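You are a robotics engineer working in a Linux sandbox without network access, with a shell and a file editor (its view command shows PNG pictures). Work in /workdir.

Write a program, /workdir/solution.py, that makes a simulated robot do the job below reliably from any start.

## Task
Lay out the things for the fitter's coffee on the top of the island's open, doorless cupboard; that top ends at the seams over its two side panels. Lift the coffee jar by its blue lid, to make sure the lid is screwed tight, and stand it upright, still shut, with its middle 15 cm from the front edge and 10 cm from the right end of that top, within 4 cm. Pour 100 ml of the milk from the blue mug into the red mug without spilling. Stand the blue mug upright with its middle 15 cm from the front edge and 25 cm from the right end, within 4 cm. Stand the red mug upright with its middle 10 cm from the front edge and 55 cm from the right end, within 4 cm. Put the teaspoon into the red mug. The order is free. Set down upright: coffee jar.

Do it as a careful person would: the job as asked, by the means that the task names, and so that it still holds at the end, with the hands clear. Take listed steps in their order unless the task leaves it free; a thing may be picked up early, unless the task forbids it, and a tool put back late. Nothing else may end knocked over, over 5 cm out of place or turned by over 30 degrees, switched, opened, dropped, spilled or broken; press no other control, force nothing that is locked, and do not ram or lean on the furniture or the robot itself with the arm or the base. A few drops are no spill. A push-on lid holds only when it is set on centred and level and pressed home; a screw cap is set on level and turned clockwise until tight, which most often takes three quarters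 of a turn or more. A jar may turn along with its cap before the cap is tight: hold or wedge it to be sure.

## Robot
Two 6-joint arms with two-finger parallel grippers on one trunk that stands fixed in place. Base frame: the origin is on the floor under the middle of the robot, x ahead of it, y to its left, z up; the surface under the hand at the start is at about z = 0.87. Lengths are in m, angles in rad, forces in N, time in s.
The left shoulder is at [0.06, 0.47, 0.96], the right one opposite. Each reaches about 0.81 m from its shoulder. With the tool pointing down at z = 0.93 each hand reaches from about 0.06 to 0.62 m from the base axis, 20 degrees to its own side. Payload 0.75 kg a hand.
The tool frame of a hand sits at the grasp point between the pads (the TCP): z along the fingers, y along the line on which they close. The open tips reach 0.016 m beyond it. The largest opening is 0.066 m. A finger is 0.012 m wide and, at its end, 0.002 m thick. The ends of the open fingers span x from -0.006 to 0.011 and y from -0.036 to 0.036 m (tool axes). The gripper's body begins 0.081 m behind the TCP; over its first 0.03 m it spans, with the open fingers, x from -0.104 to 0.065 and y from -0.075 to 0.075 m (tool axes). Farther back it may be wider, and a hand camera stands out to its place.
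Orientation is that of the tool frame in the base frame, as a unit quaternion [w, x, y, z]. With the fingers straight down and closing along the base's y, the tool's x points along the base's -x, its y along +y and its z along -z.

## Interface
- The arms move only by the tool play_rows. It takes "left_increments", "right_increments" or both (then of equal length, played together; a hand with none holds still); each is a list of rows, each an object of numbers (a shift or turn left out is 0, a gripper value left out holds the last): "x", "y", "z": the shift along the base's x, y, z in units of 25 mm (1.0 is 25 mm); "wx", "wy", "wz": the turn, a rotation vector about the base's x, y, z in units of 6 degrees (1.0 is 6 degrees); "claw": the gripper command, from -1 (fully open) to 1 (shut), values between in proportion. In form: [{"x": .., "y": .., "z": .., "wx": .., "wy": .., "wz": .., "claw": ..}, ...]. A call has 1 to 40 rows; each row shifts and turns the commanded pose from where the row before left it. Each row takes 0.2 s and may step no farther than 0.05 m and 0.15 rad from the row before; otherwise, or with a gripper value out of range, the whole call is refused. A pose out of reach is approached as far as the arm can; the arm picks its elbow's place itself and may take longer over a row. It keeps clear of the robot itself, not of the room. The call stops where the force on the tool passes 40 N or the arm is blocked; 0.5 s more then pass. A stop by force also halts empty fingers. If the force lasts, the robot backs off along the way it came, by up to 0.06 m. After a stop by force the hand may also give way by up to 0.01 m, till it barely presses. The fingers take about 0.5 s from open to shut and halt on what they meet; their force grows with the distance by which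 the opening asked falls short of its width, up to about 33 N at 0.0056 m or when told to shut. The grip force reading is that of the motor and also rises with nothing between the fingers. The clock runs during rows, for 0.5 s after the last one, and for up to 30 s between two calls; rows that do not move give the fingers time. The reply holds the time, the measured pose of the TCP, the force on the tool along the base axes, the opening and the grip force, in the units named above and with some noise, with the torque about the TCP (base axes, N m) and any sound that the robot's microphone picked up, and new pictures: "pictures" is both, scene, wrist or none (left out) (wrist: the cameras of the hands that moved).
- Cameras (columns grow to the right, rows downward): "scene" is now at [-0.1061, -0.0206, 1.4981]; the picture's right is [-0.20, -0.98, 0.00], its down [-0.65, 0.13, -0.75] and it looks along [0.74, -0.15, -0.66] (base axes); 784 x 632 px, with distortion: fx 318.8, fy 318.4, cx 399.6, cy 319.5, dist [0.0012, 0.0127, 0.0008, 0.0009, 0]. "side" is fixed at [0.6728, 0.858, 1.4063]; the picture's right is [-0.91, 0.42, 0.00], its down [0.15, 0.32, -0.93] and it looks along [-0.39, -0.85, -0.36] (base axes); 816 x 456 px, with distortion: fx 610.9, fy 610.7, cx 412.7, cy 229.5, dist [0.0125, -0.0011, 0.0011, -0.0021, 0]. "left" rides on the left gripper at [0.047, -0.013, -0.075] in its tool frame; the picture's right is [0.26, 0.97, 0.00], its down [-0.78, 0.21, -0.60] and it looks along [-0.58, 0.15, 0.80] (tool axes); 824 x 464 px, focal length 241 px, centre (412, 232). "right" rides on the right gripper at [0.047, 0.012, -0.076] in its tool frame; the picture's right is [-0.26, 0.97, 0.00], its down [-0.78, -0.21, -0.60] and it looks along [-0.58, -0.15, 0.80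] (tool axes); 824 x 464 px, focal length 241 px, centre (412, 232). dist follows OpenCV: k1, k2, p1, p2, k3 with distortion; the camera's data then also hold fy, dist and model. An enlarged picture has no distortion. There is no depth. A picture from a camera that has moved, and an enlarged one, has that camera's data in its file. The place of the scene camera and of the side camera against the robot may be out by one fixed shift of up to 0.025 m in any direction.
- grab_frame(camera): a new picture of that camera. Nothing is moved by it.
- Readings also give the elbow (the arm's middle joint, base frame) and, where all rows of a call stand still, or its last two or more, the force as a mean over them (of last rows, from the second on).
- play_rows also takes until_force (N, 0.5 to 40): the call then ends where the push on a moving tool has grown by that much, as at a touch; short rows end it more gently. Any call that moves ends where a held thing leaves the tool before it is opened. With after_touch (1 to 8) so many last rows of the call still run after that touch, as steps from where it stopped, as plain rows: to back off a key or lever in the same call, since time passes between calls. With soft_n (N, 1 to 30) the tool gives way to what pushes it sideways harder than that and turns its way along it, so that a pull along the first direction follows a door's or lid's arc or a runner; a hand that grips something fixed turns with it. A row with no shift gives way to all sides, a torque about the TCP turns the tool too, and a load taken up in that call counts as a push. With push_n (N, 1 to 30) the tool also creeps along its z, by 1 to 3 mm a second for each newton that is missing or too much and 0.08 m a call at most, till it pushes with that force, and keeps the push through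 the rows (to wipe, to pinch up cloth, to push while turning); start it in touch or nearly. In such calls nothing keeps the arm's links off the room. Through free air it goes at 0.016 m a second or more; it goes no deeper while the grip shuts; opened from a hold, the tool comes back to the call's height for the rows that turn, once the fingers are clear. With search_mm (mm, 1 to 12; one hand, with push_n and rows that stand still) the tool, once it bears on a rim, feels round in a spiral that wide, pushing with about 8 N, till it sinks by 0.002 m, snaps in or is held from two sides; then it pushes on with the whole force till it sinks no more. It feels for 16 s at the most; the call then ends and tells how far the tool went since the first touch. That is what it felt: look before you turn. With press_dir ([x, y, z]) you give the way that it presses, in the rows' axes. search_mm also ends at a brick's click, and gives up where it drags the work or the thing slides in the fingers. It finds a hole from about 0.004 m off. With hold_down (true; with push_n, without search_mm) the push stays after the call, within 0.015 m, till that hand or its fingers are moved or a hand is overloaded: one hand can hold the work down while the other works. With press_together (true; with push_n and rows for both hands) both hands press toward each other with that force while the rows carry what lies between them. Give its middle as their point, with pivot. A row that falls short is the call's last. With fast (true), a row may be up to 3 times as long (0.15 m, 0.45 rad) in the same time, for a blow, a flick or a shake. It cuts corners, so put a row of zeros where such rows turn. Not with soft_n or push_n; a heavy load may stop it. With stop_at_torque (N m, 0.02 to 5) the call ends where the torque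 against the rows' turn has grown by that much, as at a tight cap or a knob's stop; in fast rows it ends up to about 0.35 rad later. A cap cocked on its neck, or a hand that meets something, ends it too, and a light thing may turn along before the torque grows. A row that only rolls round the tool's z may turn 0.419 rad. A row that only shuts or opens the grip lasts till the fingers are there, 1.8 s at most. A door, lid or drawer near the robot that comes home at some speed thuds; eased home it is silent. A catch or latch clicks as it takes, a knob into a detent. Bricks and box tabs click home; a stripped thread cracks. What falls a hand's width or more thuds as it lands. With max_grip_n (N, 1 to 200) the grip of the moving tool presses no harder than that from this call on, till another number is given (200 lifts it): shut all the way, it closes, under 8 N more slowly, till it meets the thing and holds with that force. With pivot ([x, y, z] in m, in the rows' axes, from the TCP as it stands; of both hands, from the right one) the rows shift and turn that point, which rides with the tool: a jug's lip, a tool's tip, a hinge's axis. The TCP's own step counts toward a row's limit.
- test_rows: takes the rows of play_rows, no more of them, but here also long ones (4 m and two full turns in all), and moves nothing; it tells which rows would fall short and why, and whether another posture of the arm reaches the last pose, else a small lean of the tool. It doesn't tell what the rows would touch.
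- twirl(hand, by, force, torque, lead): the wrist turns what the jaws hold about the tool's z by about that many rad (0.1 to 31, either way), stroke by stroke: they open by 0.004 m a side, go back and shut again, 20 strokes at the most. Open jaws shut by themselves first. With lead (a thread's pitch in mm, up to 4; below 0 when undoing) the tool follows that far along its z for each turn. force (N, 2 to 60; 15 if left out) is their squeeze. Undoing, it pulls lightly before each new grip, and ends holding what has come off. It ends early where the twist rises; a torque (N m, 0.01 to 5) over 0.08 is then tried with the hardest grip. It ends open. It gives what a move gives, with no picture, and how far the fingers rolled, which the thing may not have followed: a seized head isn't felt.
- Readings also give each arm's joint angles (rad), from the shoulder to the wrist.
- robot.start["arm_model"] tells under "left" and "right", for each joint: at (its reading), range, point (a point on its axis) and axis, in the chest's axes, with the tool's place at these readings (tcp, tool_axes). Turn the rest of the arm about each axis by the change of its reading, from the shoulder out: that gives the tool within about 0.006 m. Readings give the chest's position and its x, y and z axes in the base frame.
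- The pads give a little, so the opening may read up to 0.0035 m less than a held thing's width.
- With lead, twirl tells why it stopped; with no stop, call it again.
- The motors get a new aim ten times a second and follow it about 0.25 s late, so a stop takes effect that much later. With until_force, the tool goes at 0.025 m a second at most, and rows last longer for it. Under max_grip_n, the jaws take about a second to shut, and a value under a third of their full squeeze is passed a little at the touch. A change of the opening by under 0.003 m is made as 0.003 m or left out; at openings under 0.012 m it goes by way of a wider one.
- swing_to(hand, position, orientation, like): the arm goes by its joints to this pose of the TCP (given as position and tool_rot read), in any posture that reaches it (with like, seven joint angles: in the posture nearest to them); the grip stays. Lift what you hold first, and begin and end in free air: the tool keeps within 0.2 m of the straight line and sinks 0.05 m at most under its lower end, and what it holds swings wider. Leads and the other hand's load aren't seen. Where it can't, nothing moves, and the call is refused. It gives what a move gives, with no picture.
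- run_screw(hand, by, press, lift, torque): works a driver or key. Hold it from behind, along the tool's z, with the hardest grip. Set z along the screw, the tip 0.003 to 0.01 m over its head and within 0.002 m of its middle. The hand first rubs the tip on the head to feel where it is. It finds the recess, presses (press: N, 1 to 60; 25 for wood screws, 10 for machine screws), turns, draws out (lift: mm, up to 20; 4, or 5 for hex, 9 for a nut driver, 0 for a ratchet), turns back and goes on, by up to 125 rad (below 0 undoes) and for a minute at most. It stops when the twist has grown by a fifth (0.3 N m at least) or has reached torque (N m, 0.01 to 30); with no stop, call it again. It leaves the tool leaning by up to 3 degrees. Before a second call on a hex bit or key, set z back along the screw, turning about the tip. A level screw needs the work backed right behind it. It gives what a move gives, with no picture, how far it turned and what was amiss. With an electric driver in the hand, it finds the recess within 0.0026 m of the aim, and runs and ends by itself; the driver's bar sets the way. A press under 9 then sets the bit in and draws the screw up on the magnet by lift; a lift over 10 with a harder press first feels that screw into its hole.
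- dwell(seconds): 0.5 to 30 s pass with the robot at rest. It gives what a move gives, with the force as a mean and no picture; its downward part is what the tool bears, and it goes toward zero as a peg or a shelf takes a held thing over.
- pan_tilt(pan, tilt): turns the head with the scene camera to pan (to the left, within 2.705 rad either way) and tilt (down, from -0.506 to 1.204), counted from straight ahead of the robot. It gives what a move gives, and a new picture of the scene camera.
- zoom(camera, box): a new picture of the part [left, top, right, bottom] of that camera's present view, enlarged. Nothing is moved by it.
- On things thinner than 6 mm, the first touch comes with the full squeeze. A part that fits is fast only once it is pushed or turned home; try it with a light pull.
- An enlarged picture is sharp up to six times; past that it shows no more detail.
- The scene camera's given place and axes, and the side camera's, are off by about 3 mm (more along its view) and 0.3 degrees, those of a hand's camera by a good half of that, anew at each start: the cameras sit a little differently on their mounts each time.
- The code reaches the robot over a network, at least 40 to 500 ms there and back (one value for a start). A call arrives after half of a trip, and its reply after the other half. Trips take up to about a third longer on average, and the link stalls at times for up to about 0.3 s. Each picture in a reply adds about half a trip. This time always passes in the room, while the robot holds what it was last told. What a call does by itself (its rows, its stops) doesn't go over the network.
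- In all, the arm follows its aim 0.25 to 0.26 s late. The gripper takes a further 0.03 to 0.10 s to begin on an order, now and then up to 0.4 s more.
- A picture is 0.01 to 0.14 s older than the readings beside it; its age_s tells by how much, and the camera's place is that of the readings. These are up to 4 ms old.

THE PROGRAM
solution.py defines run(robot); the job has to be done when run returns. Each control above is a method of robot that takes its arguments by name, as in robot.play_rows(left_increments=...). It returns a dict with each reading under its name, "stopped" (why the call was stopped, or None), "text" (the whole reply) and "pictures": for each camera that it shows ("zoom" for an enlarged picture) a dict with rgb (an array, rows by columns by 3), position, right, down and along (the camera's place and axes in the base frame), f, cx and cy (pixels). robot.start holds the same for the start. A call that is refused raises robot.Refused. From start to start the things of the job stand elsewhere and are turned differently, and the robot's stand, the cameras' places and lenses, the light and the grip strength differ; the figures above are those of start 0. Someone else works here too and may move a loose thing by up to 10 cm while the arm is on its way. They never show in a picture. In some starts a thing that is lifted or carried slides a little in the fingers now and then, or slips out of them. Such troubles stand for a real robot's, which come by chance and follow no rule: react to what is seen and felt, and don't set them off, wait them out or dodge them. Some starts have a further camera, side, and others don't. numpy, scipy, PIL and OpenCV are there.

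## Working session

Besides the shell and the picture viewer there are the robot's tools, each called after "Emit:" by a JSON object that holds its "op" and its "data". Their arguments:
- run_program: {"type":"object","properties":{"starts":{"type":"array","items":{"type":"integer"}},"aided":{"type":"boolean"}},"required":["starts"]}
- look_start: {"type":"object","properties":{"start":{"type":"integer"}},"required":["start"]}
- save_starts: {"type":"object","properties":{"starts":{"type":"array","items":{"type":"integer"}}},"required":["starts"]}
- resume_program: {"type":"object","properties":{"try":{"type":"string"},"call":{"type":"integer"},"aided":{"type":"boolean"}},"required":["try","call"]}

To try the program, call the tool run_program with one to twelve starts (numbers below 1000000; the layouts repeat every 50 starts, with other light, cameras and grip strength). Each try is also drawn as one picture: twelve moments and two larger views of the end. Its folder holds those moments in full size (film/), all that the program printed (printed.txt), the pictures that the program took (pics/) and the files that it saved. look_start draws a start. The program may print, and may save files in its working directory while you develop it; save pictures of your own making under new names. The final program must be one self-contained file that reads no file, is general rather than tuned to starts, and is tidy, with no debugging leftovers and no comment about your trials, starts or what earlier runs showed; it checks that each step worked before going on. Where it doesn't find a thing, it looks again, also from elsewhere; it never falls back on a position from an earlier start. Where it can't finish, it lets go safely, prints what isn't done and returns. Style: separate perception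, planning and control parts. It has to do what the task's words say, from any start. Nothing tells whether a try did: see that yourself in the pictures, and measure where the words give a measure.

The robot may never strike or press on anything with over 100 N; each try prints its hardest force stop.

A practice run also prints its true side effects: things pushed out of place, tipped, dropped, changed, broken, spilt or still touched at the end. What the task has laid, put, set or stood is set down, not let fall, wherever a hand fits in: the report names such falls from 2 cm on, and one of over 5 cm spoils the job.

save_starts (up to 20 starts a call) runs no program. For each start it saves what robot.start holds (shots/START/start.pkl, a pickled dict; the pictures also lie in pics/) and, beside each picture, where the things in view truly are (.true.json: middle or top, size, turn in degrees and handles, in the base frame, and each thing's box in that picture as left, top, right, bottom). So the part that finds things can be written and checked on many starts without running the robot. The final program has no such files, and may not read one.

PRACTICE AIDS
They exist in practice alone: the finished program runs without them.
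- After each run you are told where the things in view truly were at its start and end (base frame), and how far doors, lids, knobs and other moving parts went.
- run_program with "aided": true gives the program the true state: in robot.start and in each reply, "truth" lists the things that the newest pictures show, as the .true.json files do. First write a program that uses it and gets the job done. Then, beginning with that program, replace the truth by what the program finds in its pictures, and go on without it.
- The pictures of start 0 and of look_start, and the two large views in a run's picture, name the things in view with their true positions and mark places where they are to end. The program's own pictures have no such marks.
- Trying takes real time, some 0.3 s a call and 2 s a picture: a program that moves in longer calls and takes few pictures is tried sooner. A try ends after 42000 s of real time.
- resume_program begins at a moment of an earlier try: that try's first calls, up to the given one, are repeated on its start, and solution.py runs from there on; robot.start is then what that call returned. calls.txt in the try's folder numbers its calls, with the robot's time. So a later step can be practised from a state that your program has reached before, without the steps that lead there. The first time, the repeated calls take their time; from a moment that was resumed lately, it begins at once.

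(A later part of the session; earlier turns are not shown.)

```bash
cd /workdir; sed -n 1,330p dev/src/c_plan.py
```

```text
# ======================================================================================
# Planning
# ======================================================================================

UPPER_ARM, FOREARM, HAND = np.array([0.06, 0, 0.3]), 0.3, 0.2
LONGEST_STRETCH = 0.592  # from shoulder to wrist; a straight arm jams
TOOL_AT_REST = np.array([[0, 0, 1], [0, 1, 0], [-1, 0, 0.0]])
DOWN = np.diag([-1.0, 1, -1])
HEAD = np.array([-0.1, 0, 1.5])
FINGERTIP = np.array([0.0032, 0, 0.016])
# Joints: turn, shoulder, elbow, roll, pitch, twist. The least pitch keeps the wrist bent.
JOINT_LOW = np.array([-2.0, -1.7, 0.0, -2.6, 0.28, -2.98])
JOINT_HIGH = np.array([2.0, 1.2, 2.95, 2.6, 2.15, 2.98])
OPENING = {JAR: 0.066, BLUE: 0.033, RED: 0.033, SPOON: 0.033}
LIFT = 0.02
HANDLES_AWAY = {BLUE: deg(-70), RED: deg(120)}  # headings at which they are least in the way
PINCH_DEPTH = 0.04  # of the fingertips under a mug's rim; the milk stands lower


@dataclass(frozen=True)
class Margins:
    stretch: float  # the farthest that the wrist may be from the shoulder
    gap: float      # the least room round the hand and what it holds
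    joint: float


ROOMY, TIGHT = Margins(0.580, 0.012, 0.08), Margins(0.589, 0.006, 0.0)


class Limb:
    """An arm's kinematics, and how its readings differ from what the scene camera sees."""

    def __init__(self, side):
        self.side = side
        self.shoulder = np.array([0.06, 0.47 if side == "left" else -0.47, 0.96])
        self.rest = pose(self.shoulder * (1, 1.08, 1) + (0.21, 0, 0.20), DOWN)
        self.offset, self.slant = np.zeros(3), np.eye(3)
        self.usual_error, self.sighted = (self.offset, self.slant), False  # with the hand empty
        self.failures = []  # the names and grips with which it has had trouble

    def as_read(self, true):
        return pose(place(true) + self.offset, self.slant @ axes_of(true))

    def as_true(self, read):
        return pose(place(read) - self.offset, self.slant.T @ axes_of(read))

    def learn(self, read, true):
        self.offset, self.slant = place(read) - place(true), axes_of(read) @ axes_of(true).T

    def assume_usual_error(self):
        self.offset, self.slant = self.usual_error

    def distance(self, points):
        return norm((points + self.offset - self.shoulder)[..., :2])

    def forward(self, q):
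        """The elbow's place and the tool's pose, as read."""
        q = np.moveaxis(q, -1, 0)
        upper = about(Z, q[0]) @ about(Y, q[1])
        fore = upper @ about(Y, q[2] - np.pi / 2)
        hand = fore @ about(X, q[3]) @ about(Y, q[4]) @ about(X, q[5])
        elbow = self.shoulder + upper @ UPPER_ARM
        return elbow, pose(elbow + FOREARM * fore[..., 0] + HAND * hand[..., 0], hand @ TOOL_AT_REST)

    def inverse(self, read):
        """The joint angles, and the wrist's distance from the shoulder."""
        wrist = place(read) - HAND * read[..., :3, 2] - self.shoulder
        upper, crank, stretch = norm(UPPER_ARM), np.arctan2(UPPER_ARM[0], UPPER_ARM[2]), norm(wrist)
        bend = np.arccos(np.clip((stretch ** 2 - upper ** 2 - FOREARM ** 2) / (2 * upper * FOREARM), -1, 1))
        turn = np.arctan2(wrist[..., 1], wrist[..., 0])
        shoulder = (np.arctan2(norm(wrist[..., :2]), wrist[..., 2]) - crank
                    - np.arctan2(FOREARM * np.sin(bend), upper + FOREARM * np.cos(bend)))
        fore = about(Z, turn) @ about(Y, shoulder + bend + crank - np.pi / 2)
        m = np.swapaxes(fore, -1, -2) @ axes_of(read) @ TOOL_AT_REST.T
        return np.stack([turn, shoulder, bend + crank, np.arctan2(m[..., 1, 0], -m[..., 2, 0]),
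                         np.arccos(np.clip(m[..., 0, 0], -1, 1)),
                         np.arctan2(m[..., 0, 1], m[..., 0, 2])], -1), stretch

    def joints(self, tools):
        return self.inverse(self.as_read(tools))[0]

    def drawn_into_reach(self, tools):
        read = self.as_read(tools)
        wrist = place(read) - HAND * read[..., :3, 2] - self.shoulder
        return shifted(tools, unit(wrist) * np.minimum(LONGEST_STRETCH - norm(wrist), 0)[..., None])

    def strain(self, tools, margins):
        """0 for an easy pose, more near the arm's limits, infinite beyond them."""
        q, stretch = self.inverse(self.as_read(tools))
        room = np.minimum(q - JOINT_LOW, JOINT_HIGH - q).min(-1)
        cost = np.maximum(stretch - 0.555, 0) / 0.03 + np.maximum(0.25 - room, 0) / 0.25
        return np.where((stretch <= margins.stretch) & (room >= margins.joint), cost, np.inf)

    def leaned_into_reach(self, tool):
        outward = place(tool) - self.shoulder
        leaned = turned(tool, about(unit(np.cross(outward, Z)), deg(np.arange(0, 46, 2.0))), place(tool))
        return leaned[np.argmin(10 * np.minimum(self.strain(leaned, ROOMY), 9) + 2.0 * np.arange(len(leaned)))]

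    def overlooking(self, point, back, height):
        """The tool above a point and short of it, with its camera turned toward it."""
        outward = unit((point - self.shoulder) * (1, 1, 0))
        axes = about(Z, np.arctan2(outward[1], outward[0])) @ DOWN
        return self.leaned_into_reach(pose(point + height * Z - back * outward, axes))

    def joint_path(self, start, end):
        first, last = self.joints(start), self.joints(end)
        count = int(max(abs(last - first).max() / 0.1, norm(place(end) - place(start)) / 0.02)) + 1
        return self.as_true(self.forward(np.linspace(first, last, count + 1)[1:])[1])


# ---- Room ----------------------------------------------------------------------------
# Whatever moves is a set of balls (x, y, z, radius), whatever stands a set of posts.

def balls(points, radius):
    points = np.reshape(points, (-1, 3))
    return np.c_[points, np.full(len(points), radius)]


def finger_balls(opening):
    return np.array([[x, side * (opening / 2 + out), z, radius] for side in (-1, 1) for x, out, z, radius in (
        (0.003, 0.001, 0.010, 0.006), (0, 0.008, -0.015, 0.016), (0, 0.012, -0.04, 0.021), (0, 0.012, -0.065, 0.024))])


def thing_balls(name):
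    if name == SPOON:
        return np.array([[x, 0, 0.007, radius] for x, radius, _ in KINDS[SPOON].posts])
    around = deg(np.arange(0, 360, 22.5))
    rings = [circle(0.036, h, around) for h in (0.004, 0.05, 0.091)] + [circle(0.018, 0.004, around[::2])]
    return np.vstack([balls(rings[:3], 0.004), balls(rings[3], 0.004)] + [balls(HANDLE, 0.007)] * (name in MUGS))


HAND_BALLS = np.vstack([balls(grid((-0.092, -0.045, 0.005, 0.053), (-0.063, -0.02, 0.02, 0.063), -0.093), 0.012),
                        balls(grid((-0.084, 0.045), (-0.03, 0.03), -0.135), 0.02),
                        [[0.047, 0, -0.08, 0.026], [0, 0, -0.15, 0.055], [0, 0, -HAND, 0.055]]])


def placed_balls(poses, local):
    centres = carried(poses, local[:, :3])
    return np.concatenate([centres, np.broadcast_to(local[:, 3:], centres.shape[:-1] + (1,))], -1)


def gap_to_things(spheres, things):
    gap = np.full(spheres.shape[:-2], 1.0)
    for name, p in things.items():
        for x, radius, height in KINDS[name].posts:
            beside = norm(spheres[..., :2] - carried(p, x * X)[:2]) - radius
            above = spheres[..., 2] - TABLE - height
            outside = np.hypot(np.maximum(beside, 0), np.maximum(above, 0))
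            gap = np.minimum(gap, (outside + np.minimum(np.maximum(beside, above), 0) - spheres[..., 3]).min(-1))
    return gap


def gap_to_clutter(spheres, world):
    """The fitter's tools lie behind the top and on the worktop to its left."""
    x, y, z = np.moveaxis(world.on_top(spheres[..., :3]), -1, 0)
    behind = np.maximum(TOP_DEPTH + 0.035 - x, z - 0.06)
    to_the_left = np.maximum(np.maximum(0.2 - x, TOP_WIDTH + 0.09 - y), z - 0.09)
    return (np.minimum(behind, to_the_left) - spheres[..., 3]).min(-1)


@dataclass
class Hand:
    """A hand that holds the named thing, is about to take it or has just let go of it, or is free."""
    limb: Limb
    name: str = None
    grip: np.ndarray = None  # the tool's pose in the thing's frame
    holding: bool = False

    def thing_at(self, tools):
        return tools @ np.linalg.inv(self.grip)

    def parts(self, tools):
        """The balls of the arm and the hand's body, and those of the fingers and their load."""
        elbow = self.limb.forward(self.limb.joints(tools))[0] - self.limb.offset
        wrist = place(tools) - HAND * tools[..., :3, 2]
        forearm = np.stack([wrist + share * (elbow - wrist) for share in (0.2, 0.4, 0.6, 0.8)], -2)
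        forearm = np.concatenate([forearm, np.full(forearm.shape[:-1] + (1,), 0.045)], -1)
        opening = 0.01 if self.holding and self.name != JAR else OPENING.get(self.name, 0.066)
        front = [placed_balls(tools, finger_balls(opening))]
        if self.holding:
            front.append(placed_balls(self.thing_at(tools), thing_balls(self.name)))
        return np.concatenate([placed_balls(tools, HAND_BALLS), forearm], -2), np.concatenate(front, -2)

    def gap(self, tools, world):
        body, front = self.parts(tools)
        others = world.without(self.name).things
        return np.min([gap_to_things(body, others if self.holding else world.things),
                       gap_to_things(front, others), (body[..., 2] - body[..., 3] - TABLE).min(-1),
                       gap_to_clutter(body, world), gap_to_clutter(front, world)], 0)

    def room_along(self, path, world, margins):
        """The gaps along a path that is in reach and clear, else None; it may keep the gap that it starts with."""
        if not np.isfinite(self.limb.strain(path[1:], margins)).all():
            return None
        if abs(np.diff(self.limb.joints(path), axis=0)).max() > 0.6:
            return None
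        gaps = self.gap(path, world)
        return gaps if gaps.min() >= min(margins.gap, gaps[0] - 0.001) else None

    def can_follow(self, path, world, margins):
        return self.room_along(path, world, margins) is not None

    def sweeps(self, path):
        return np.concatenate(self.parts(path), -2).reshape(-1, 4)


def travel_path(limb, start, end, rise, drop):
    """Straight up from the start, across by the joints, and straight down to the end."""
    high_start, high_end = (limb.leaned_into_reach(shifted(p, by * Z)) if by else p
                            for p, by in ((start, rise), (end, drop)))
    return np.concatenate([start[None], line(start, high_start), limb.joint_path(high_start, high_end),
                           line(high_end, end)])


def low_tilt(hand, path):
    """How far a held mug is tilted while it is near the top; infinite if a load tips or sinks on the way."""
    if not hand.holding:
        return 0.0
    things = hand.thing_at(path)
    lowest = carried(things, thing_balls(hand.name)[:, :3])[..., 2].min(1)
    tilts = tilt_of(things) * (hand.name != SPOON)
    if tilts.max() > max(deg(42), tilts[[0, -1]].max() + deg(3)) or lowest.min() < lowest[[0, -1]].min() - 0.005:
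        return np.inf
    return np.max(tilts * (lowest < TABLE + 0.065))


def plan_travel(hand, start, end, world, margins):
    """The lowest way that is level and gives things a wide berth, else the one that comes nearest to that."""
    best, least, berth = None, np.inf, 0.022 if hand.holding and hand.name != SPOON else 0.04
    for rise, drop in sorted(itertools.product((0, 0.03, 0.06, 0.1, 0.14), repeat=2), key=sum):
        path = travel_path(hand.limb, start, end, rise, drop)
        lack = 0.04 * low_tilt(hand, path)
        gaps = hand.room_along(path, world, margins) if lack < least else None
        if gaps is not None:
            wanted = np.minimum(*(gaps[k] + 0.25 * norm(place(path) - place(path[k])) for k in (0, -1)))
            lack = max(lack, (np.minimum(wanted, berth) - gaps).max())
            if lack < least - 0.003:
                best, least = path, lack
            if least < 0.005:
                break
    return best


# ---- Grips ---------------------------------------------------------------------------

def tool_with_tips_at(point, closing, lean):
    """The tool closing along that level direction, leaned about it from straight down."""
    along = about(closing, lean) @ -Z
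    axes = np.c_[np.cross(closing, along), closing, along]
    return pose(point - axes @ FINGERTIP, axes)


@functools.lru_cache(None)
def grips_of(name, to_tip):
    """Tool poses in the frame of a thing that is to be tipped or only moved, and what each costs."""
    grips = []
    if name == JAR:
        for azimuth, lean in itertools.product(range(0, 360, 15), (9, 20, 32)):
            tips = (LID_FOOT + 0.006) * Z + 0.003 * np.sin(deg(lean)) * about(Z, deg(azimuth)) @ X
            grips.append((tool_with_tips_at(tips, about(Z, deg(azimuth)) @ Y, -deg(lean)), (lean / 25) ** 2))
    elif name == SPOON:
        tips = SPOON_PINCH - 0.0055 * Z if to_tip else SPOON_ARCH - 0.007 * Z
        grips = [(tool_with_tips_at(tips, Y, deg(lean)), (lean / 30) ** 2) for lean in range(-45, 46, 15)]
    else:
        # The fingers pinch the wall, well away from the handle; so is the lip across from them.
        azimuths = range(60, 121, 15) if to_tip else range(60, 181, 15)
        leans = (0, -10, 10) if to_tip else (0, -10, 10, -20, 20, -28, 28, -35, 35)
        for azimuth, sense, side, lean in itertools.product(azimuths, (1, -1), (1, -1), leans):
            outward = about(Z, deg(sense * azimuth)) @ X
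            depth = PINCH_DEPTH - 0.0003 * abs(lean)
            along = about(side * outward, deg(lean)) @ -Z
            tips = (MUG_RADIUS - MUG_WALL / 2 - 0.0004) * outward + MUG_HEIGHT * Z + depth * along * (0.6, 0.6, 1)
            grips.append((tool_with_tips_at(tips, side * outward, deg(lean)),
                          abs(lean) / 12 + 0.3 * (azimuth > 120) + 0.3 * (azimuth < 75)))
    return np.array([g for g, _ in grips]), np.array([c for _, c in grips])


def backed_off(name, tools, more=0.0):
    """Where the fingers are just clear of the thing, or that much farther off."""
    if name == JAR:
        return shifted(tools, (0.035 + more) * Z)
    return shifted(tools, -((0.04 if name == SPOON else PINCH_DEPTH + 0.013) + more) * tools[..., :3, 2])


def hover_pose(hand, tool):
    """Where the hand's camera has a good view of the thing."""
    return hand.limb.leaned_into_reach(backed_off(hand.name, tool, 0.05 if hand.name == SPOON else 0.033))


def stop_cost(hand, tools, world, margins):
    """What it costs to take or leave a thing with the tool at these poses."""
    stages = (tools, backed_off(hand.name, tools), shifted(tools, LIFT * Z))
    cost = np.max([hand.limb.strain(stage, margins) for stage in stages], 0)
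    able = np.isfinite(cost)
    if able.any():
        gap = np.min([replace(hand, holding=False).gap(stage[able], world) for stage in stages[:2]], 0)
        cost[able] += np.where(gap < margins.gap, np.inf, np.maximum(0.035 - gap, 0) / 0.02)
    return cost


def near_edge(spoons, world):
    """Whether a finger that closes along the top, at the end of the spoon's handle, might catch on the edge."""
    fingers = carried(spoons, SPOON_PINCH + np.outer((0.5, -0.5), OPENING[SPOON] * Y))
    return world.on_top(fingers)[..., 0].min(-1) < 0.012


def picks(limb, name, world, to_tip):
    """The ways to take a thing, cheapest first."""
    if name == SPOON and to_tip and near_edge(world.things[SPOON], world):
        return []
    grips, costs = grips_of(name, to_tip)
    costs = costs + stop_cost(Hand(limb, name), world.things[name] @ grips, world, ROOMY)
    for failed, grip in limb.failures:
        costs += 1.5 * (failed == name) * (norm(turn_between(grips, grip)) < deg(14 if name == SPOON else 35))
    if name == RED and STANDING in world.things:
        pinches = place(np.linalg.inv(world.things[STANDING]) @ world.things[RED] @ grips)
        costs[abs(np.arctan2(pinches[:, 1], pinches[:, 0])) < deg(75)] = np.inf
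    return [(costs[i], Hand(limb, name, grips[i], True)) for i in np.argsort(costs) if np.isfinite(costs[i])]


def plan_approach(hand, world, margins):
    """From rest to the hovering pose, if the way on to the thing is clear too."""
    tool = world.things[hand.name] @ hand.grip
    hover = hover_pose(hand, tool)
    if not replace(hand, holding=False).can_follow(line(hover, backed_off(hand.name, tool), 0.01), world, TIGHT):
        return None
    return plan_travel(Hand(hand.limb), hand.limb.as_true(hand.limb.rest), hover, world, margins)


# ---- Errands: what a hand is to do with the thing that it has taken ---------------------
```

```bash
cd /workdir; sed -n 330,643p dev/src/c_plan.py; cat dev/src/z_debug.py
```

```text
# ---- Errands: what a hand is to do with the thing that it has taken ---------------------
# options(hand, start, world, margins) gives ways to end with their costs; path(...) the way to one.

@dataclass
class Put:
    """Set the thing down at one of these poses."""
    ends: np.ndarray
    costs: np.ndarray

    def suits(self, limb, world):
        return np.any(limb.distance(place(self.ends)) < 0.70)

    def options(self, hand, start, world, margins):
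        near = hand.limb.distance(place(self.ends)) < 0.72
        ends, costs = self.ends[near], self.costs[near]
        costs = costs + hand.limb.strain(backed_off(hand.name, ends @ hand.grip), margins)
        costs += 0.25 * abs(hand.limb.joints(ends @ hand.grip)[:, 5] - hand.limb.joints(start)[5])
        best = np.argsort(costs)[:150]
        best = best[np.isfinite(costs[best])]
        if not len(best):
            return []
        return zip(costs[best] + stop_cost(hand, ends[best] @ hand.grip, world.without(hand.name), margins), ends[best])

    @staticmethod
    def path(hand, start, end, world, margins):
        """Low over the top and round the other things, or down from a height."""
        thing, last = hand.thing_at(start), shifted(end, LIFT * Z)
        if place(thing)[2] > TABLE + 0.05:
            return plan_travel(hand, start, last @ hand.grip, world, margins)
        change = hand.limb.joints(last @ hand.grip) - hand.limb.joints(start)
        turn = change[0] - change[5] + wrap(heading(end) - heading(thing) - change[0] + change[5])
        lean = Rotation.from_matrix(swing(Z, thing[:3, 2])).as_rotvec()
        vias = carried(world.top, grid(np.arange(0.02, 0.26, 0.045), np.arange(0.05, 0.64, 0.07), LIFT).reshape(-1, 3))
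        detours = norm(vias - place(thing)) + norm(vias - place(last))
        routes = [(place(thing) + place(last)) / 2] + list(vias[np.argsort(detours)[:24]])
        for via, raised in itertools.product(routes, (0, 0.016)):
            corners = np.array([place(thing), via * (1, 1, 0) + place(last) * Z, place(last)]) + raised * Z
            reached = np.r_[0, np.cumsum(norm(np.diff(corners, axis=0)) + 1e-6)]
            share = np.linspace(0, 1, int(max(reached[-1] / 0.014, abs(turn) / 0.11)) + 3)
            points = np.transpose([np.interp(share * reached[-1], reached, c) for c in corners.T])
            axes = spin(np.outer(1 - share, lean)) @ about(Z, heading(thing) + share * turn)
            things = np.concatenate([pose(points, axes), last[None]])
            path = np.concatenate([start[None], things @ hand.grip])
            if hand.can_follow(path, world, margins):
                return path
        return None

    @staticmethod
    def finish(hand, end, world):
        return (end @ hand.grip)[None]


def pour_poses(hand, red, direction, tilts):
    """Tool poses that tip the held mug that way, its lip just past the middle of the red one."""
    inset, toward = 0.046, about(Z, direction) @ X
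    across = -unit(hand.grip[:3, 1] * np.sign(hand.grip[:3, 1] @ (place(hand.grip) * (1, 1, 0))) * (1, 1, 0))
    axes = about(np.cross(Z, toward), tilts) @ about(Z, direction - np.arctan2(across[1], across[0]))
    lips = (place(red) + (inset - MUG_RADIUS) * toward
            + np.multiply.outer(MUG_HEIGHT + 0.012 + inset / np.tan(tilts), Z))
    return pose(lips - axes @ (MUG_RADIUS * across + MUG_HEIGHT * Z), axes) @ hand.grip


@dataclass
class Pour:
    """Tip the held mug over the red one; an end is the direction of the tipping."""
    ready_tilt: float

    @staticmethod
    def suits(limb, world):
        return limb.side == "left"

    def options(self, hand, start, world, margins):
        for direction in deg(np.arange(20, 111, 10.0)):
            tools = self.finish(hand, direction, world)
            if replace(hand, holding=True).can_follow(tools, world.without(RED), margins):
                cost = hand.limb.strain(tools, margins).max() + abs(direction - deg(70)) / deg(25)
                yield cost + 0.25 * abs(hand.limb.joints(tools[0])[5] - hand.limb.joints(start)[5]), direction

    def path(self, hand, start, direction, world, margins):
        waiting = shifted(pour_poses(hand, world.things[RED], direction, self.ready_tilt), 0.015 * Z)
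        return plan_travel(hand, start, waiting, world, margins)

    def finish(self, hand, direction, world):
        return pour_poses(hand, world.things[RED], direction, np.linspace(self.ready_tilt, deg(82), 12))


DIP_HEIGHTS = (0.13, 0.004)


def dip_pose(red, azimuth, slope, height):
    """The spoon, bowl down, with its tip that high over the mug's floor and its handle toward that azimuth."""
    axes = about(Z, azimuth + np.pi) @ about(Y, slope)
    aside = min(0.02, 0.05 / np.tan(slope)) * np.interp(height, (0, MUG_HEIGHT), (1, 0.3))
    tip = place(red) + (MUG_FLOOR + height) * Z - aside * about(Z, azimuth) @ X
    return pose(tip - axes @ (0.07, 0, 0.008), axes)


@dataclass
class Dip:
    """Stand the held spoon in the red mug; an end is an azimuth of its handle and its slope."""

    @staticmethod
    def suits(limb, world):
        return limb.distance(place(world.things[RED])) < 0.78

    def options(self, hand, start, world, margins):
        red = world.things[RED]
        ends = list(itertools.product(deg(np.arange(0, 360, 15.0)), deg([60, 67, 74, 81])))
        tools = np.array([[dip_pose(red, *end, h) @ hand.grip for h in DIP_HEIGHTS] for end in ends])
        costs = hand.limb.strain(tools, margins).max(1) + abs(np.array(ends)[:, 1] - deg(74)) / deg(15)
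        costs += 0.25 * abs(hand.limb.joints(tools[:, 0]) - hand.limb.joints(start))[:, 3:].sum(1)
        gaps = replace(hand, holding=False).gap(tools[:, 1], world.without(SPOON))
        return zip(np.where(gaps > margins.gap - 0.004, costs + np.maximum(0.03 - gaps, 0) / 0.02, np.inf), ends)

    @staticmethod
    def looking_pose(hand, end, world, aside=0.024):
        """Over the mug and so far aside that the hand's camera sees it between the fingers."""
        toward = Y if hand.limb.side == "right" else -Y
        return dip_pose(world.things[RED], *end, DIP_HEIGHTS[0]) @ hand.grip @ pose(aside * toward)

    def path(self, hand, start, end, world, margins):
        return plan_travel(hand, start, self.looking_pose(hand, end, world), world, margins)

    @staticmethod
    def finish(hand, end, world):
        return np.array([dip_pose(world.things[RED], *end, h) for h in np.linspace(*DIP_HEIGHTS, 18)]) @ hand.grip


@dataclass
class Plan:
    hand: Hand
    errand: object
    end: object
    carry: np.ndarray
    approach: np.ndarray = None


def plan_errand(starts, errand, world, margins):
    """The cheapest clear way to do the errand; starts are costs, hands and the tool's poses."""
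    options = [(cost + more, hand, start, end) for cost, hand, start in starts
               for more, end in errand.options(hand, start, world, margins) if np.isfinite(more)]
    failures = {}
    for _, hand, start, end in sorted(options, key=lambda option: option[0]):
        if failures.get(id(hand), 0) >= (4 if len(starts) > 1 else 40) or sum(failures.values()) >= 40:
            continue
        path = errand.path(hand, start, end, world, margins)
        if path is not None:
            return Plan(hand, errand, end, path)
        failures[id(hand)] = failures.get(id(hand), 0) + 1
    return None


def plan_take(limbs, name, errand, world):
    """Take a thing and do the errand with it."""
    starts = [(cost, hand, shifted(world.things[name], LIFT * Z) @ hand.grip)
              for limb in limbs if errand.suits(limb, world)
              for cost, hand in picks(limb, name, world, not isinstance(errand, Put))[:30]]
    for _ in range(4):
        plan = plan_errand(starts, errand, world, ROOMY)
        if plan is None:
            break
        plan.approach = plan_approach(plan.hand, world, ROOMY)
        if plan.approach is not None:
            return plan
        starts = [start for start in starts if start[1] is not plan.hand]
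    return None


def room_needed(plan, world):
    """The balls that a plan sweeps."""
    hand = plan.hand
    grasp = world.things[hand.name] @ hand.grip
    carry = plan.carry[:1] if hand.name == SPOON else plan.carry  # the spoon can go over the rest
    swept = np.vstack([replace(hand, holding=False).sweeps(np.array([plan.approach[-1], grasp])),
                       hand.sweeps(carry), hand.sweeps(plan.errand.finish(hand, plan.end, world))])
    return swept[swept[:, 2] - swept[:, 3] < TABLE + LID_TOP]


# ---- Where to put things ---------------------------------------------------------------

def put_among(name, ends, costs, world, keep_clear=None):
    """A Put with those ends at which the thing stands on the top, clear of the others."""
    spheres = placed_balls(ends, thing_balls(name))
    gap = np.minimum(gap_to_things(spheres, world.without(name).things), gap_to_clutter(spheres, world))
    for x, radius, height in KINDS[name].posts:
        feet = carried(ends, [x * X])[:, 0]
        if keep_clear is not None:
            low = keep_clear[keep_clear[:, 2] - keep_clear[:, 3] < TABLE + height + ROOMY.gap]
            low = np.unique(np.round(low[:, [0, 1, 3]] / 0.005), axis=0) * 0.005
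            for size in np.unique(low[:, 2]):
                distance = spatial.cKDTree(low[low[:, 2] == size, :2]).query(feet[:, :2])[0]
                gap = np.minimum(gap, distance - size - radius - 0.006)
        if name == SPOON or x == 0:
            edge = np.minimum(world.on_top(feet), (TOP_DEPTH, TOP_WIDTH, 1) - world.on_top(feet))[:, :2].min(1)
            gap = np.minimum(gap, edge - radius + (-0.012 if name == SPOON else 0.004))
    free = gap > ROOMY.gap + 0.002
    return Put(ends[free], (costs + np.maximum(0.035 - gap, 0) / 0.02)[free])


def put_at_goal(name, world):
    around = deg(np.arange(0, 360, 45.0))
    offsets = np.vstack([np.zeros(3), circle(0.006, 0, around), circle(0.012, 0, around)])
    yaws = deg(np.arange(0, 360, 15.0))
    ends = pose((world.goal(name) + offsets)[:, None], about(Z, yaws)) @ pose(-middle_of(name))
    costs = norm(offsets)[:, None] / 0.005 + (name in MUGS) * 0.8 * (1 - np.cos(yaws - HANDLES_AWAY.get(name, 0)))
    return put_among(name, ends.reshape(-1, 4, 4), costs.ravel(), world)


def free_spots(world):
    return carried(world.top, grid(np.arange(0.058, 0.23, 0.017), np.arange(0.05, 0.61, 0.02)).reshape(-1, 3))


def put_anywhere(name, world, near, taker, within=np.inf, keep_clear=None):
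    """Any free spot: one close by, clear of the goals and in easy reach of the limb that takes it next."""
    spots = free_spots(world)
    spots = spots[taker.distance(spots) < within]
    costs = norm((spots - near)[:, :2]) / 0.15 + np.maximum(taker.distance(spots) - 0.51, 0) / 0.025
    for other in GOALS:
        costs += 1.5 * (other != name) * (norm(spots - world.goal(other)) < 0.10)
    ends = pose(spots[:, None], about(Z, deg(np.arange(0, 360, 20.0))))
    # The spoon is easiest to take and to hang with its bowl away from the shoulder.
    outward = (ends[..., :2, 0] * unit((spots - taker.shoulder)[:, None, :2])).sum(-1)
    costs = costs[:, None] + (name == SPOON) * 2 * (1 - outward)
    return put_among(name, ends.reshape(-1, 4, 4), costs.ravel(), world, keep_clear)


def out_of_sight(spoons, world):
    """Whether a thing stands between the head and a part of the spoon."""
    parts = carried(spoons, SPOON_LINES[[0, 4, -1]] * (1, 0, 1))
    rays = np.concatenate([parts + way * unit(HEAD - parts) for way in (0.04, 0.08, 0.12, 0.16)], 1)
    return gap_to_things(np.concatenate([rays, np.zeros(rays.shape[:2] + (1,))], -1), world.without(SPOON).things) < 0.005


def dip_costs(limbs, spoons, world):
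    """What it would cost to take the spoon from each of these poses and stand it in the mug."""
    costs = np.full(len(spoons), np.inf)
    for limb, (grip, cost) in itertools.product(limbs, zip(*grips_of(SPOON, True))):
        hand = Hand(limb, SPOON, grip, True)
        cost += min(more for more, _ in Dip().options(hand, limb.rest, world, ROOMY))
        if np.isfinite(cost):
            costs = np.minimum(costs, cost + stop_cost(hand, spoons @ grip, world.without(SPOON), ROOMY))
    return np.where(near_edge(spoons, world), np.inf, costs + 4 * out_of_sight(spoons, world))


def waiting_costs(limbs, spoons, world):
    """What it costs to leave the spoon at each of these poses till the blue mug has gone from hand to hand to its place."""
    later = world.after(BLUE, pose(world.goal(BLUE), about(Z, HANDLES_AWAY[BLUE])))
    spots = free_spots(world)
    reach = sum(np.maximum(limb.distance(spots) - 0.53, 0) for limb in limbs) / 0.025
    reach[gap_to_things(balls(spots, MUG_RADIUS)[:, None], later.without(SPOON).things) < 0.018] = np.inf
    spheres = placed_balls(spoons, thing_balls(SPOON))
    room = (norm(spheres[:, None, :, :2] - spots[:, None, :2]) - spheres[:, None, :, 3]).min(2) - MUG_RADIUS
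    costs = np.where(room > 0.022, reach, np.inf).min(1) + dip_costs(limbs, spoons, later)
    return np.where(gap_to_things(spheres, {BLUE: later.things[BLUE]}) > 0.022, costs, np.inf)


def plan_spoon_ready(limbs, world):
    """A move that lays the spoon ready to go into the mug last; None if it lies well or there is none."""
    spoon = world.things[SPOON]
    put = put_anywhere(SPOON, world, place(spoon), limbs[0])
    costs = waiting_costs(limbs, np.concatenate([spoon[None], put.ends]), world)
    return None if costs[0] < costs.min() + 3 else plan_take(limbs, SPOON, Put(put.ends, costs[1:]), world)


def put_for(taker, name, world, near, within=np.inf):
    """Any free spot from which the taker can go on with the thing."""
    put = put_anywhere(name, world, near, taker, within)
    if name == SPOON and RED in world.things:
        put.costs += np.minimum(dip_costs([taker], put.ends, world), 15)
    return put


def plan_hand_over(limbs, name, taker, world):
    return plan_take(limbs, name, put_for(taker, name, world, place(world.things[name]), within=0.62), world)


def plan_step(limbs, name, errand_in, world, fixed=()):
    """The errand if it can be done now, else the first of a few moves after which it can."""
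    def direct(w):
        return plan_take(limbs, name, errand_in(w), w)

    def helpful_moves(w):
        others = sorted(w.without(name, STANDING, *fixed).things, key=lambda n: n in GOALS and w.miss(n) < 0.03)
        takers = sorted(limbs, key=lambda limb: limb.distance(w.goal(name if name in GOALS and not fixed else RED)))
        moves = [direct] + [functools.partial(plan_hand_over, limbs, name, taker) for taker in takers[:1 + (name == SPOON)]]
        for count in range(len(others) + 1):
            for move, blockers in itertools.product(moves, itertools.combinations(others, count)):
                wanted = (blockers or move is not direct) and move(w.without(*blockers))
                if wanted:
                    yield plan_making_room(limbs, blockers, room_needed(wanted, w), w) if blockers else wanted

    plan, tried, queue = direct(world), 0, [(None, world)]
    while plan is None and queue and tried < 30:
        first, before = queue.pop(0)
        for move in itertools.islice(filter(None, helpful_moves(before)), 3):
            after = before.after(move.hand.name, move.end)
            if direct(after):
                return first or move
            queue.append((first or move, after))
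            tried += 1
    return plan


def plan_making_room(limbs, blockers, room, world):
    for name in blockers:
        if gap_to_things(room, {name: world.things[name]}) < ROOMY.gap + 0.002:
            at = place(world.things[name])
            nearest = min(limbs, key=lambda limb: limb.distance(at))
            plan = plan_take(limbs, name, put_anywhere(name, world, at, nearest, keep_clear=room), world)
            if plan:
                return plan
    return None




# ================= DEBUG (dev builds only) =================
import time as _time, pickle as _pickle, os as _os
np.set_printoptions(precision=1, suppress=True, linewidth=200)
_LOG = open('log.txt', 'w'); _S = dict(truth={}, clock=0, n=0, pic=0, rec=[], looks=[]); _CFG = dict(replay=None, record=False)
def log(*a):
    print(f"[{_S['n']} t{_S['clock']:.0f}]", *a, file=_LOG, flush=True)
def _truth(name):
    return _S['truth'].get(name)
class _Proxy:
    def __init__(s, r):
        s._r = r; s.start = r.start; s.Refused = r.Refused; s._old = []
        if _CFG['replay']:
            path, n = _CFG['replay']; old = _pickle.load(open(path + '/replies.pkl', 'rb')); s.start = old[0]; s._old = old[1:n + 1]
        s._see(s.start)
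    def _see(s, rep):
        _S['rec'].append(rep); _S['clock'] = rep.get('clock', _S['clock']); _S['last_reply'] = rep
        if rep.get('stopped'): log('STOPPED', str(rep['stopped'])[:80], [np.round(rep[k + '_position'], 3).tolist() for k in ('left', 'right')])
        for k in ('left', 'right'):
            if k + '_force' in rep and norm(np.array(rep[k + '_force'])) > 34 and _S.get('F' + k) != round(rep[k + '_position'][2], 3): _S['F' + k] = round(rep[k + '_position'][2], 3); log('   force', k, np.round(rep[k + '_force']), 'elbow', rep[k + '_joint angles'][3])
        t = rep.get('text', ''); W = ('thud', 'heard', 'sound', 'click', 'crack', 'short')
        if any(w in t for w in W): log('SOUND', [l[:200] for l in t.split('\n') if any(w in l for w in W)])
        if rep.get('truth'):
            T = rep['truth'] if isinstance(rep['truth'], list) else rep['truth']['things']; _S['mugs'] = [t for t in T if t['name'] == 'mug']
            for t in T: _S['truth'][t['name']] = t
    def __getattr__(s, k):
        f = getattr(s._r, k)
        def call(**kw):
            rep = s._old.pop(0) if s._old else f(**kw); _S['n'] += 1; s._see(rep); return rep
        return call
def _wrap(cls, name, after=None, before=None):
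    f = getattr(cls, name)
    def g(self, *a, **k):
        b = before(self, *a, **k) if before else None
        r = f(self, *a, **k)
        if after: after(self, r, b, *a, **k)
        return r
    setattr(cls, name, g)
def _keep(tag, view, **more):
    if len(_S['looks']) < 30 and not (tag == 'level' and len(_S['looks']) > 14): _S['looks'].append(dict(tag=tag, n=_S['n'], rgb=view.rgb.astype(np.uint8), camera=view.camera, focal=view.focal, centre=view.centre, hidden=np.packbits(view.hidden > 0), **more))
def _mm(v): return np.round(np.asarray(v) * 1e3, 1)
def _w(job): return ' '.join(f"{n.split()[0]}{np.round(job.world.on_top(place(p))[:2]*1e3).astype(int)}{np.degrees(heading(p)):.0f}" for n, p in job.world.things.items())
def _tr(name):
    if name in MUGS: return [(t['centre'], t['yaw'], t['tilt']) for t in _S.get('mugs', [])]
    t = _truth(name); return t and (t['centre'], t['yaw'], t['tilt'])
_fit0 = fit_round; _fs0 = find_spoon; _bf0 = best_fit; _sv0 = standing_spoon_votes
def fit_round(view, kind, *a, **k):
    r = _fit0(view, kind, *a, **k); _S['fit'] = r[1]; _S['last'] = (view, kind, r[0]); return r
def best_fit(view, *a, **k):
    r = _bf0(view, *a, **k); _S['fit'] = r[1]; _S['last'] = (view, None, r[0]); return r
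def find_spoon(view, *a, **k):
    r = _fs0(view, *a, **k); _S['fit'] = r[1]; _S['last'] = (view, None, r[0]); return r
def _lv(f):
    def g(view, p):
        r = f(view, p); log(f' level {r[0]*1e3:.1f} plain {r[1]:.2f} ml {mug_holds(r[0]):.0f}'); _keep('level', view, p=p); return r
    return g
milk_level_from_afar = _lv(milk_level_from_afar); milk_level_from_above = _lv(milk_level_from_above)
def standing_spoon_votes(view, p):
    r = _sv0(view, p); log(f' standing {5*np.argmax(r)} {r.max():.2f}'); _keep('standing', view, p=p, truth=_truth(SPOON)); return r
_fh0 = find_held_spoon; _fheld0 = fit_held
def fit_held(view, *a):
    r = _fheld0(view, *a); _S['fit'] = r[1]; _S['last'] = (view, None, r[0]); return r
def find_held_spoon(before, view, poses):
    r = _fh0(before, view, poses); e = poses[11 * 6 + 2]; t = _truth(SPOON)
    log(f' HELD fit {r[1]:.2f} swing', np.degrees(turn_between(e, r[0])) @ axes_of(e), f'tilt {np.degrees(tilt_of(r[0])):.0f} true', t and t['tilt']); _keep('held0', before); _keep('held', view, p=r[0], e=e); return r
def _slant(arm): return np.degrees(Rotation.from_matrix(arm.limb.slant).as_rotvec())
_wrap(Job, 'survey', lambda j, r, b: log('survey', _w(j)))
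_wrap(Job, 'gauge', lambda j, r, b: log('GAUGE all', j.all_milk, 'blue', j.in_blue, 'red', j.in_red))
_wrap(Job, 'glance', lambda j, r, b: r and log('MOVED', _w(j)))
_wrap(Job, 'find_the_top', lambda j, r, b: log('top', _mm(place(j.world.top)), np.degrees(heading(j.world.top)), 'dz', _mm(j.head.too_high)))
_wrap(Job, 'carry_out', before=lambda j, p: log('PLAN', p.hand.limb.side, p.hand.name, type(p.errand).__name__, 'lean', round(np.degrees(np.arccos(-p.hand.grip[2, 2]))), 'az', round(np.degrees(np.arctan2(p.hand.grip[1, 3], p.hand.grip[0, 3]))), 'end', _mm(j.world.on_top(place(p.end))[:2]) if isinstance(p.errand, Put) else np.degrees(p.end)))
def _sight(j, r, b, arm, n, *a):
    log(f" sight {n.split()[0]} {_S['fit']:.2f} off", _mm(arm.limb.offset), 'slant', _slant(arm), f"head {np.degrees(heading(j.world.things[n])):.0f}")
    if n == JAR: log('   lid in tool', _mm(carried(np.linalg.inv(r[0].camera @ np.linalg.inv(arm.mount)) @ r[1], 0.153 * Z)))
_wrap(Job, 'sight', _sight)
def _hold(j, r, b, arm):
    a, c = np.linalg.inv(b), np.linalg.inv(arm.hand.grip); h = head_of(arm.hand.name)
    log(f" hold {_S['fit']:.2f} w {arm.width*1e3:.1f} moved", _mm(carried(c, h) - carried(a, h)), np.degrees(turn_between(a, c)))
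_wrap(Job, 'check_hold', _hold, lambda j, arm: arm.hand.grip)
_wrap(Job, 'locate_load', lambda j, r, b, arm, *a: log(f" locate {r} {_S['fit']:.2f} off", _mm(arm.limb.offset), 'slant', _slant(arm), f'tilt {np.degrees(tilt_of(arm.load)):.1f}'))
_wrap(Arm, 'touch_down', lambda a, r, b, e: log(f" touch exp {e*1e3:.1f} went {(b[0]-place(a.read)[2])*1e3:.1f} calls {_S['n']-b[1]}"), lambda a, e: (place(a.read)[2], _S['n']))
_wrap(Arm, 'follow', before=lambda arm, path, *a: arm.hand.holding and len(path) > 6 and place(arm.hand.thing_at(path))[:, 2].max() > TABLE + 0.05 and log('  path z', (place(arm.hand.thing_at(path))[::3, 2] * 1e3 - 870).astype(int), 'tilt', np.degrees(tilt_of(arm.hand.thing_at(path)))[::3].astype(int)))
def _pour_before(j, arm, *a): _S['pouring'] = j
def _follow(arm, r, b, path, *a):
    j = _S.get('pouring')
    if j and arm.hand.holding and len(path) > 7 and np.allclose(path[-1], path[-5]) and tilt_of(arm.load) > deg(50):
        e = arm.load; v = j.head.look(np.vstack([around(BLUE, e, 0.02), around(RED, j.world.things[RED], 0.02)])); p, q = _fit0(v, KINDS[BLUE], e, 0.06, 0.01)
        log(f" FULL want {np.degrees(tilt_of(arm.hand.thing_at(path[-1]))):.1f} read {np.degrees(tilt_of(e)):.1f} seen {np.degrees(tilt_of(p)):.1f} q {q:.2f} d", _mm(place(p) - place(e)), [t[2] for t in _tr(BLUE)]); _S['pouring'] = None
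_wrap(Job, 'pour', before=_pour_before); _wrap(Arm, 'follow', _follow)
_wrap(Arm, 'set_fingers', lambda a, r, b, o: o == 0 and log(f" shut w {a.width*1e3:.1f} shift", _mm(place(a.read) - b)), lambda a, o: place(a.read).copy())
def _rec(j):
    if j.world and 'last' in _S: _keep('trouble', _S['last'][0], p=_S['last'][2]); log('RECOVER', [(a.hand.name, a.hand.holding, a.width) for a in j.arms.values()], f"fit {_S.get('fit',0):.2f}")
_wrap(Job, 'make_safe', before=_rec)
_move0 = Arm.move
def _move(arm, target, *a, **k):
    _S['misses'] = []; _S['target'] = target
    try: _move0(arm, target, *a, **k)
    finally:
        m = _S.pop('misses')
        if max([norm(v) for v in m] + [0]) > 6 or len(m) > 3: log('  move', arm.side, *m)
Arm.move = _move
_wrap(Arm, 'follow', lambda arm, r, b, *a: 'misses' in _S and _S['misses'].append(_mm(place(arm.tool) - place(_S['target']))))
_ov0 = Job.overview
def _ov(j):
    v = _ov0(j); _S['overview'] = v; return v
Job.overview = _ov
_wrap(Job, 'glance', lambda j, r, b: r and _keep('glance', _S['overview'], things=dict(j.world.things), top=j.world.top))
_print0 = print
def print(*a, **k):
    _print0(*a, **k)
    if 'file' not in k: log('PRINT', *a)
_run0 = run
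def run(robot):
    try: _run0(_Proxy(robot))
    finally:
        _pickle.dump(_S['looks'], open('looks.pkl', 'wb'))
        if _CFG['record']: _pickle.dump(_S['rec'], open('replies.pkl', 'wb'))
```

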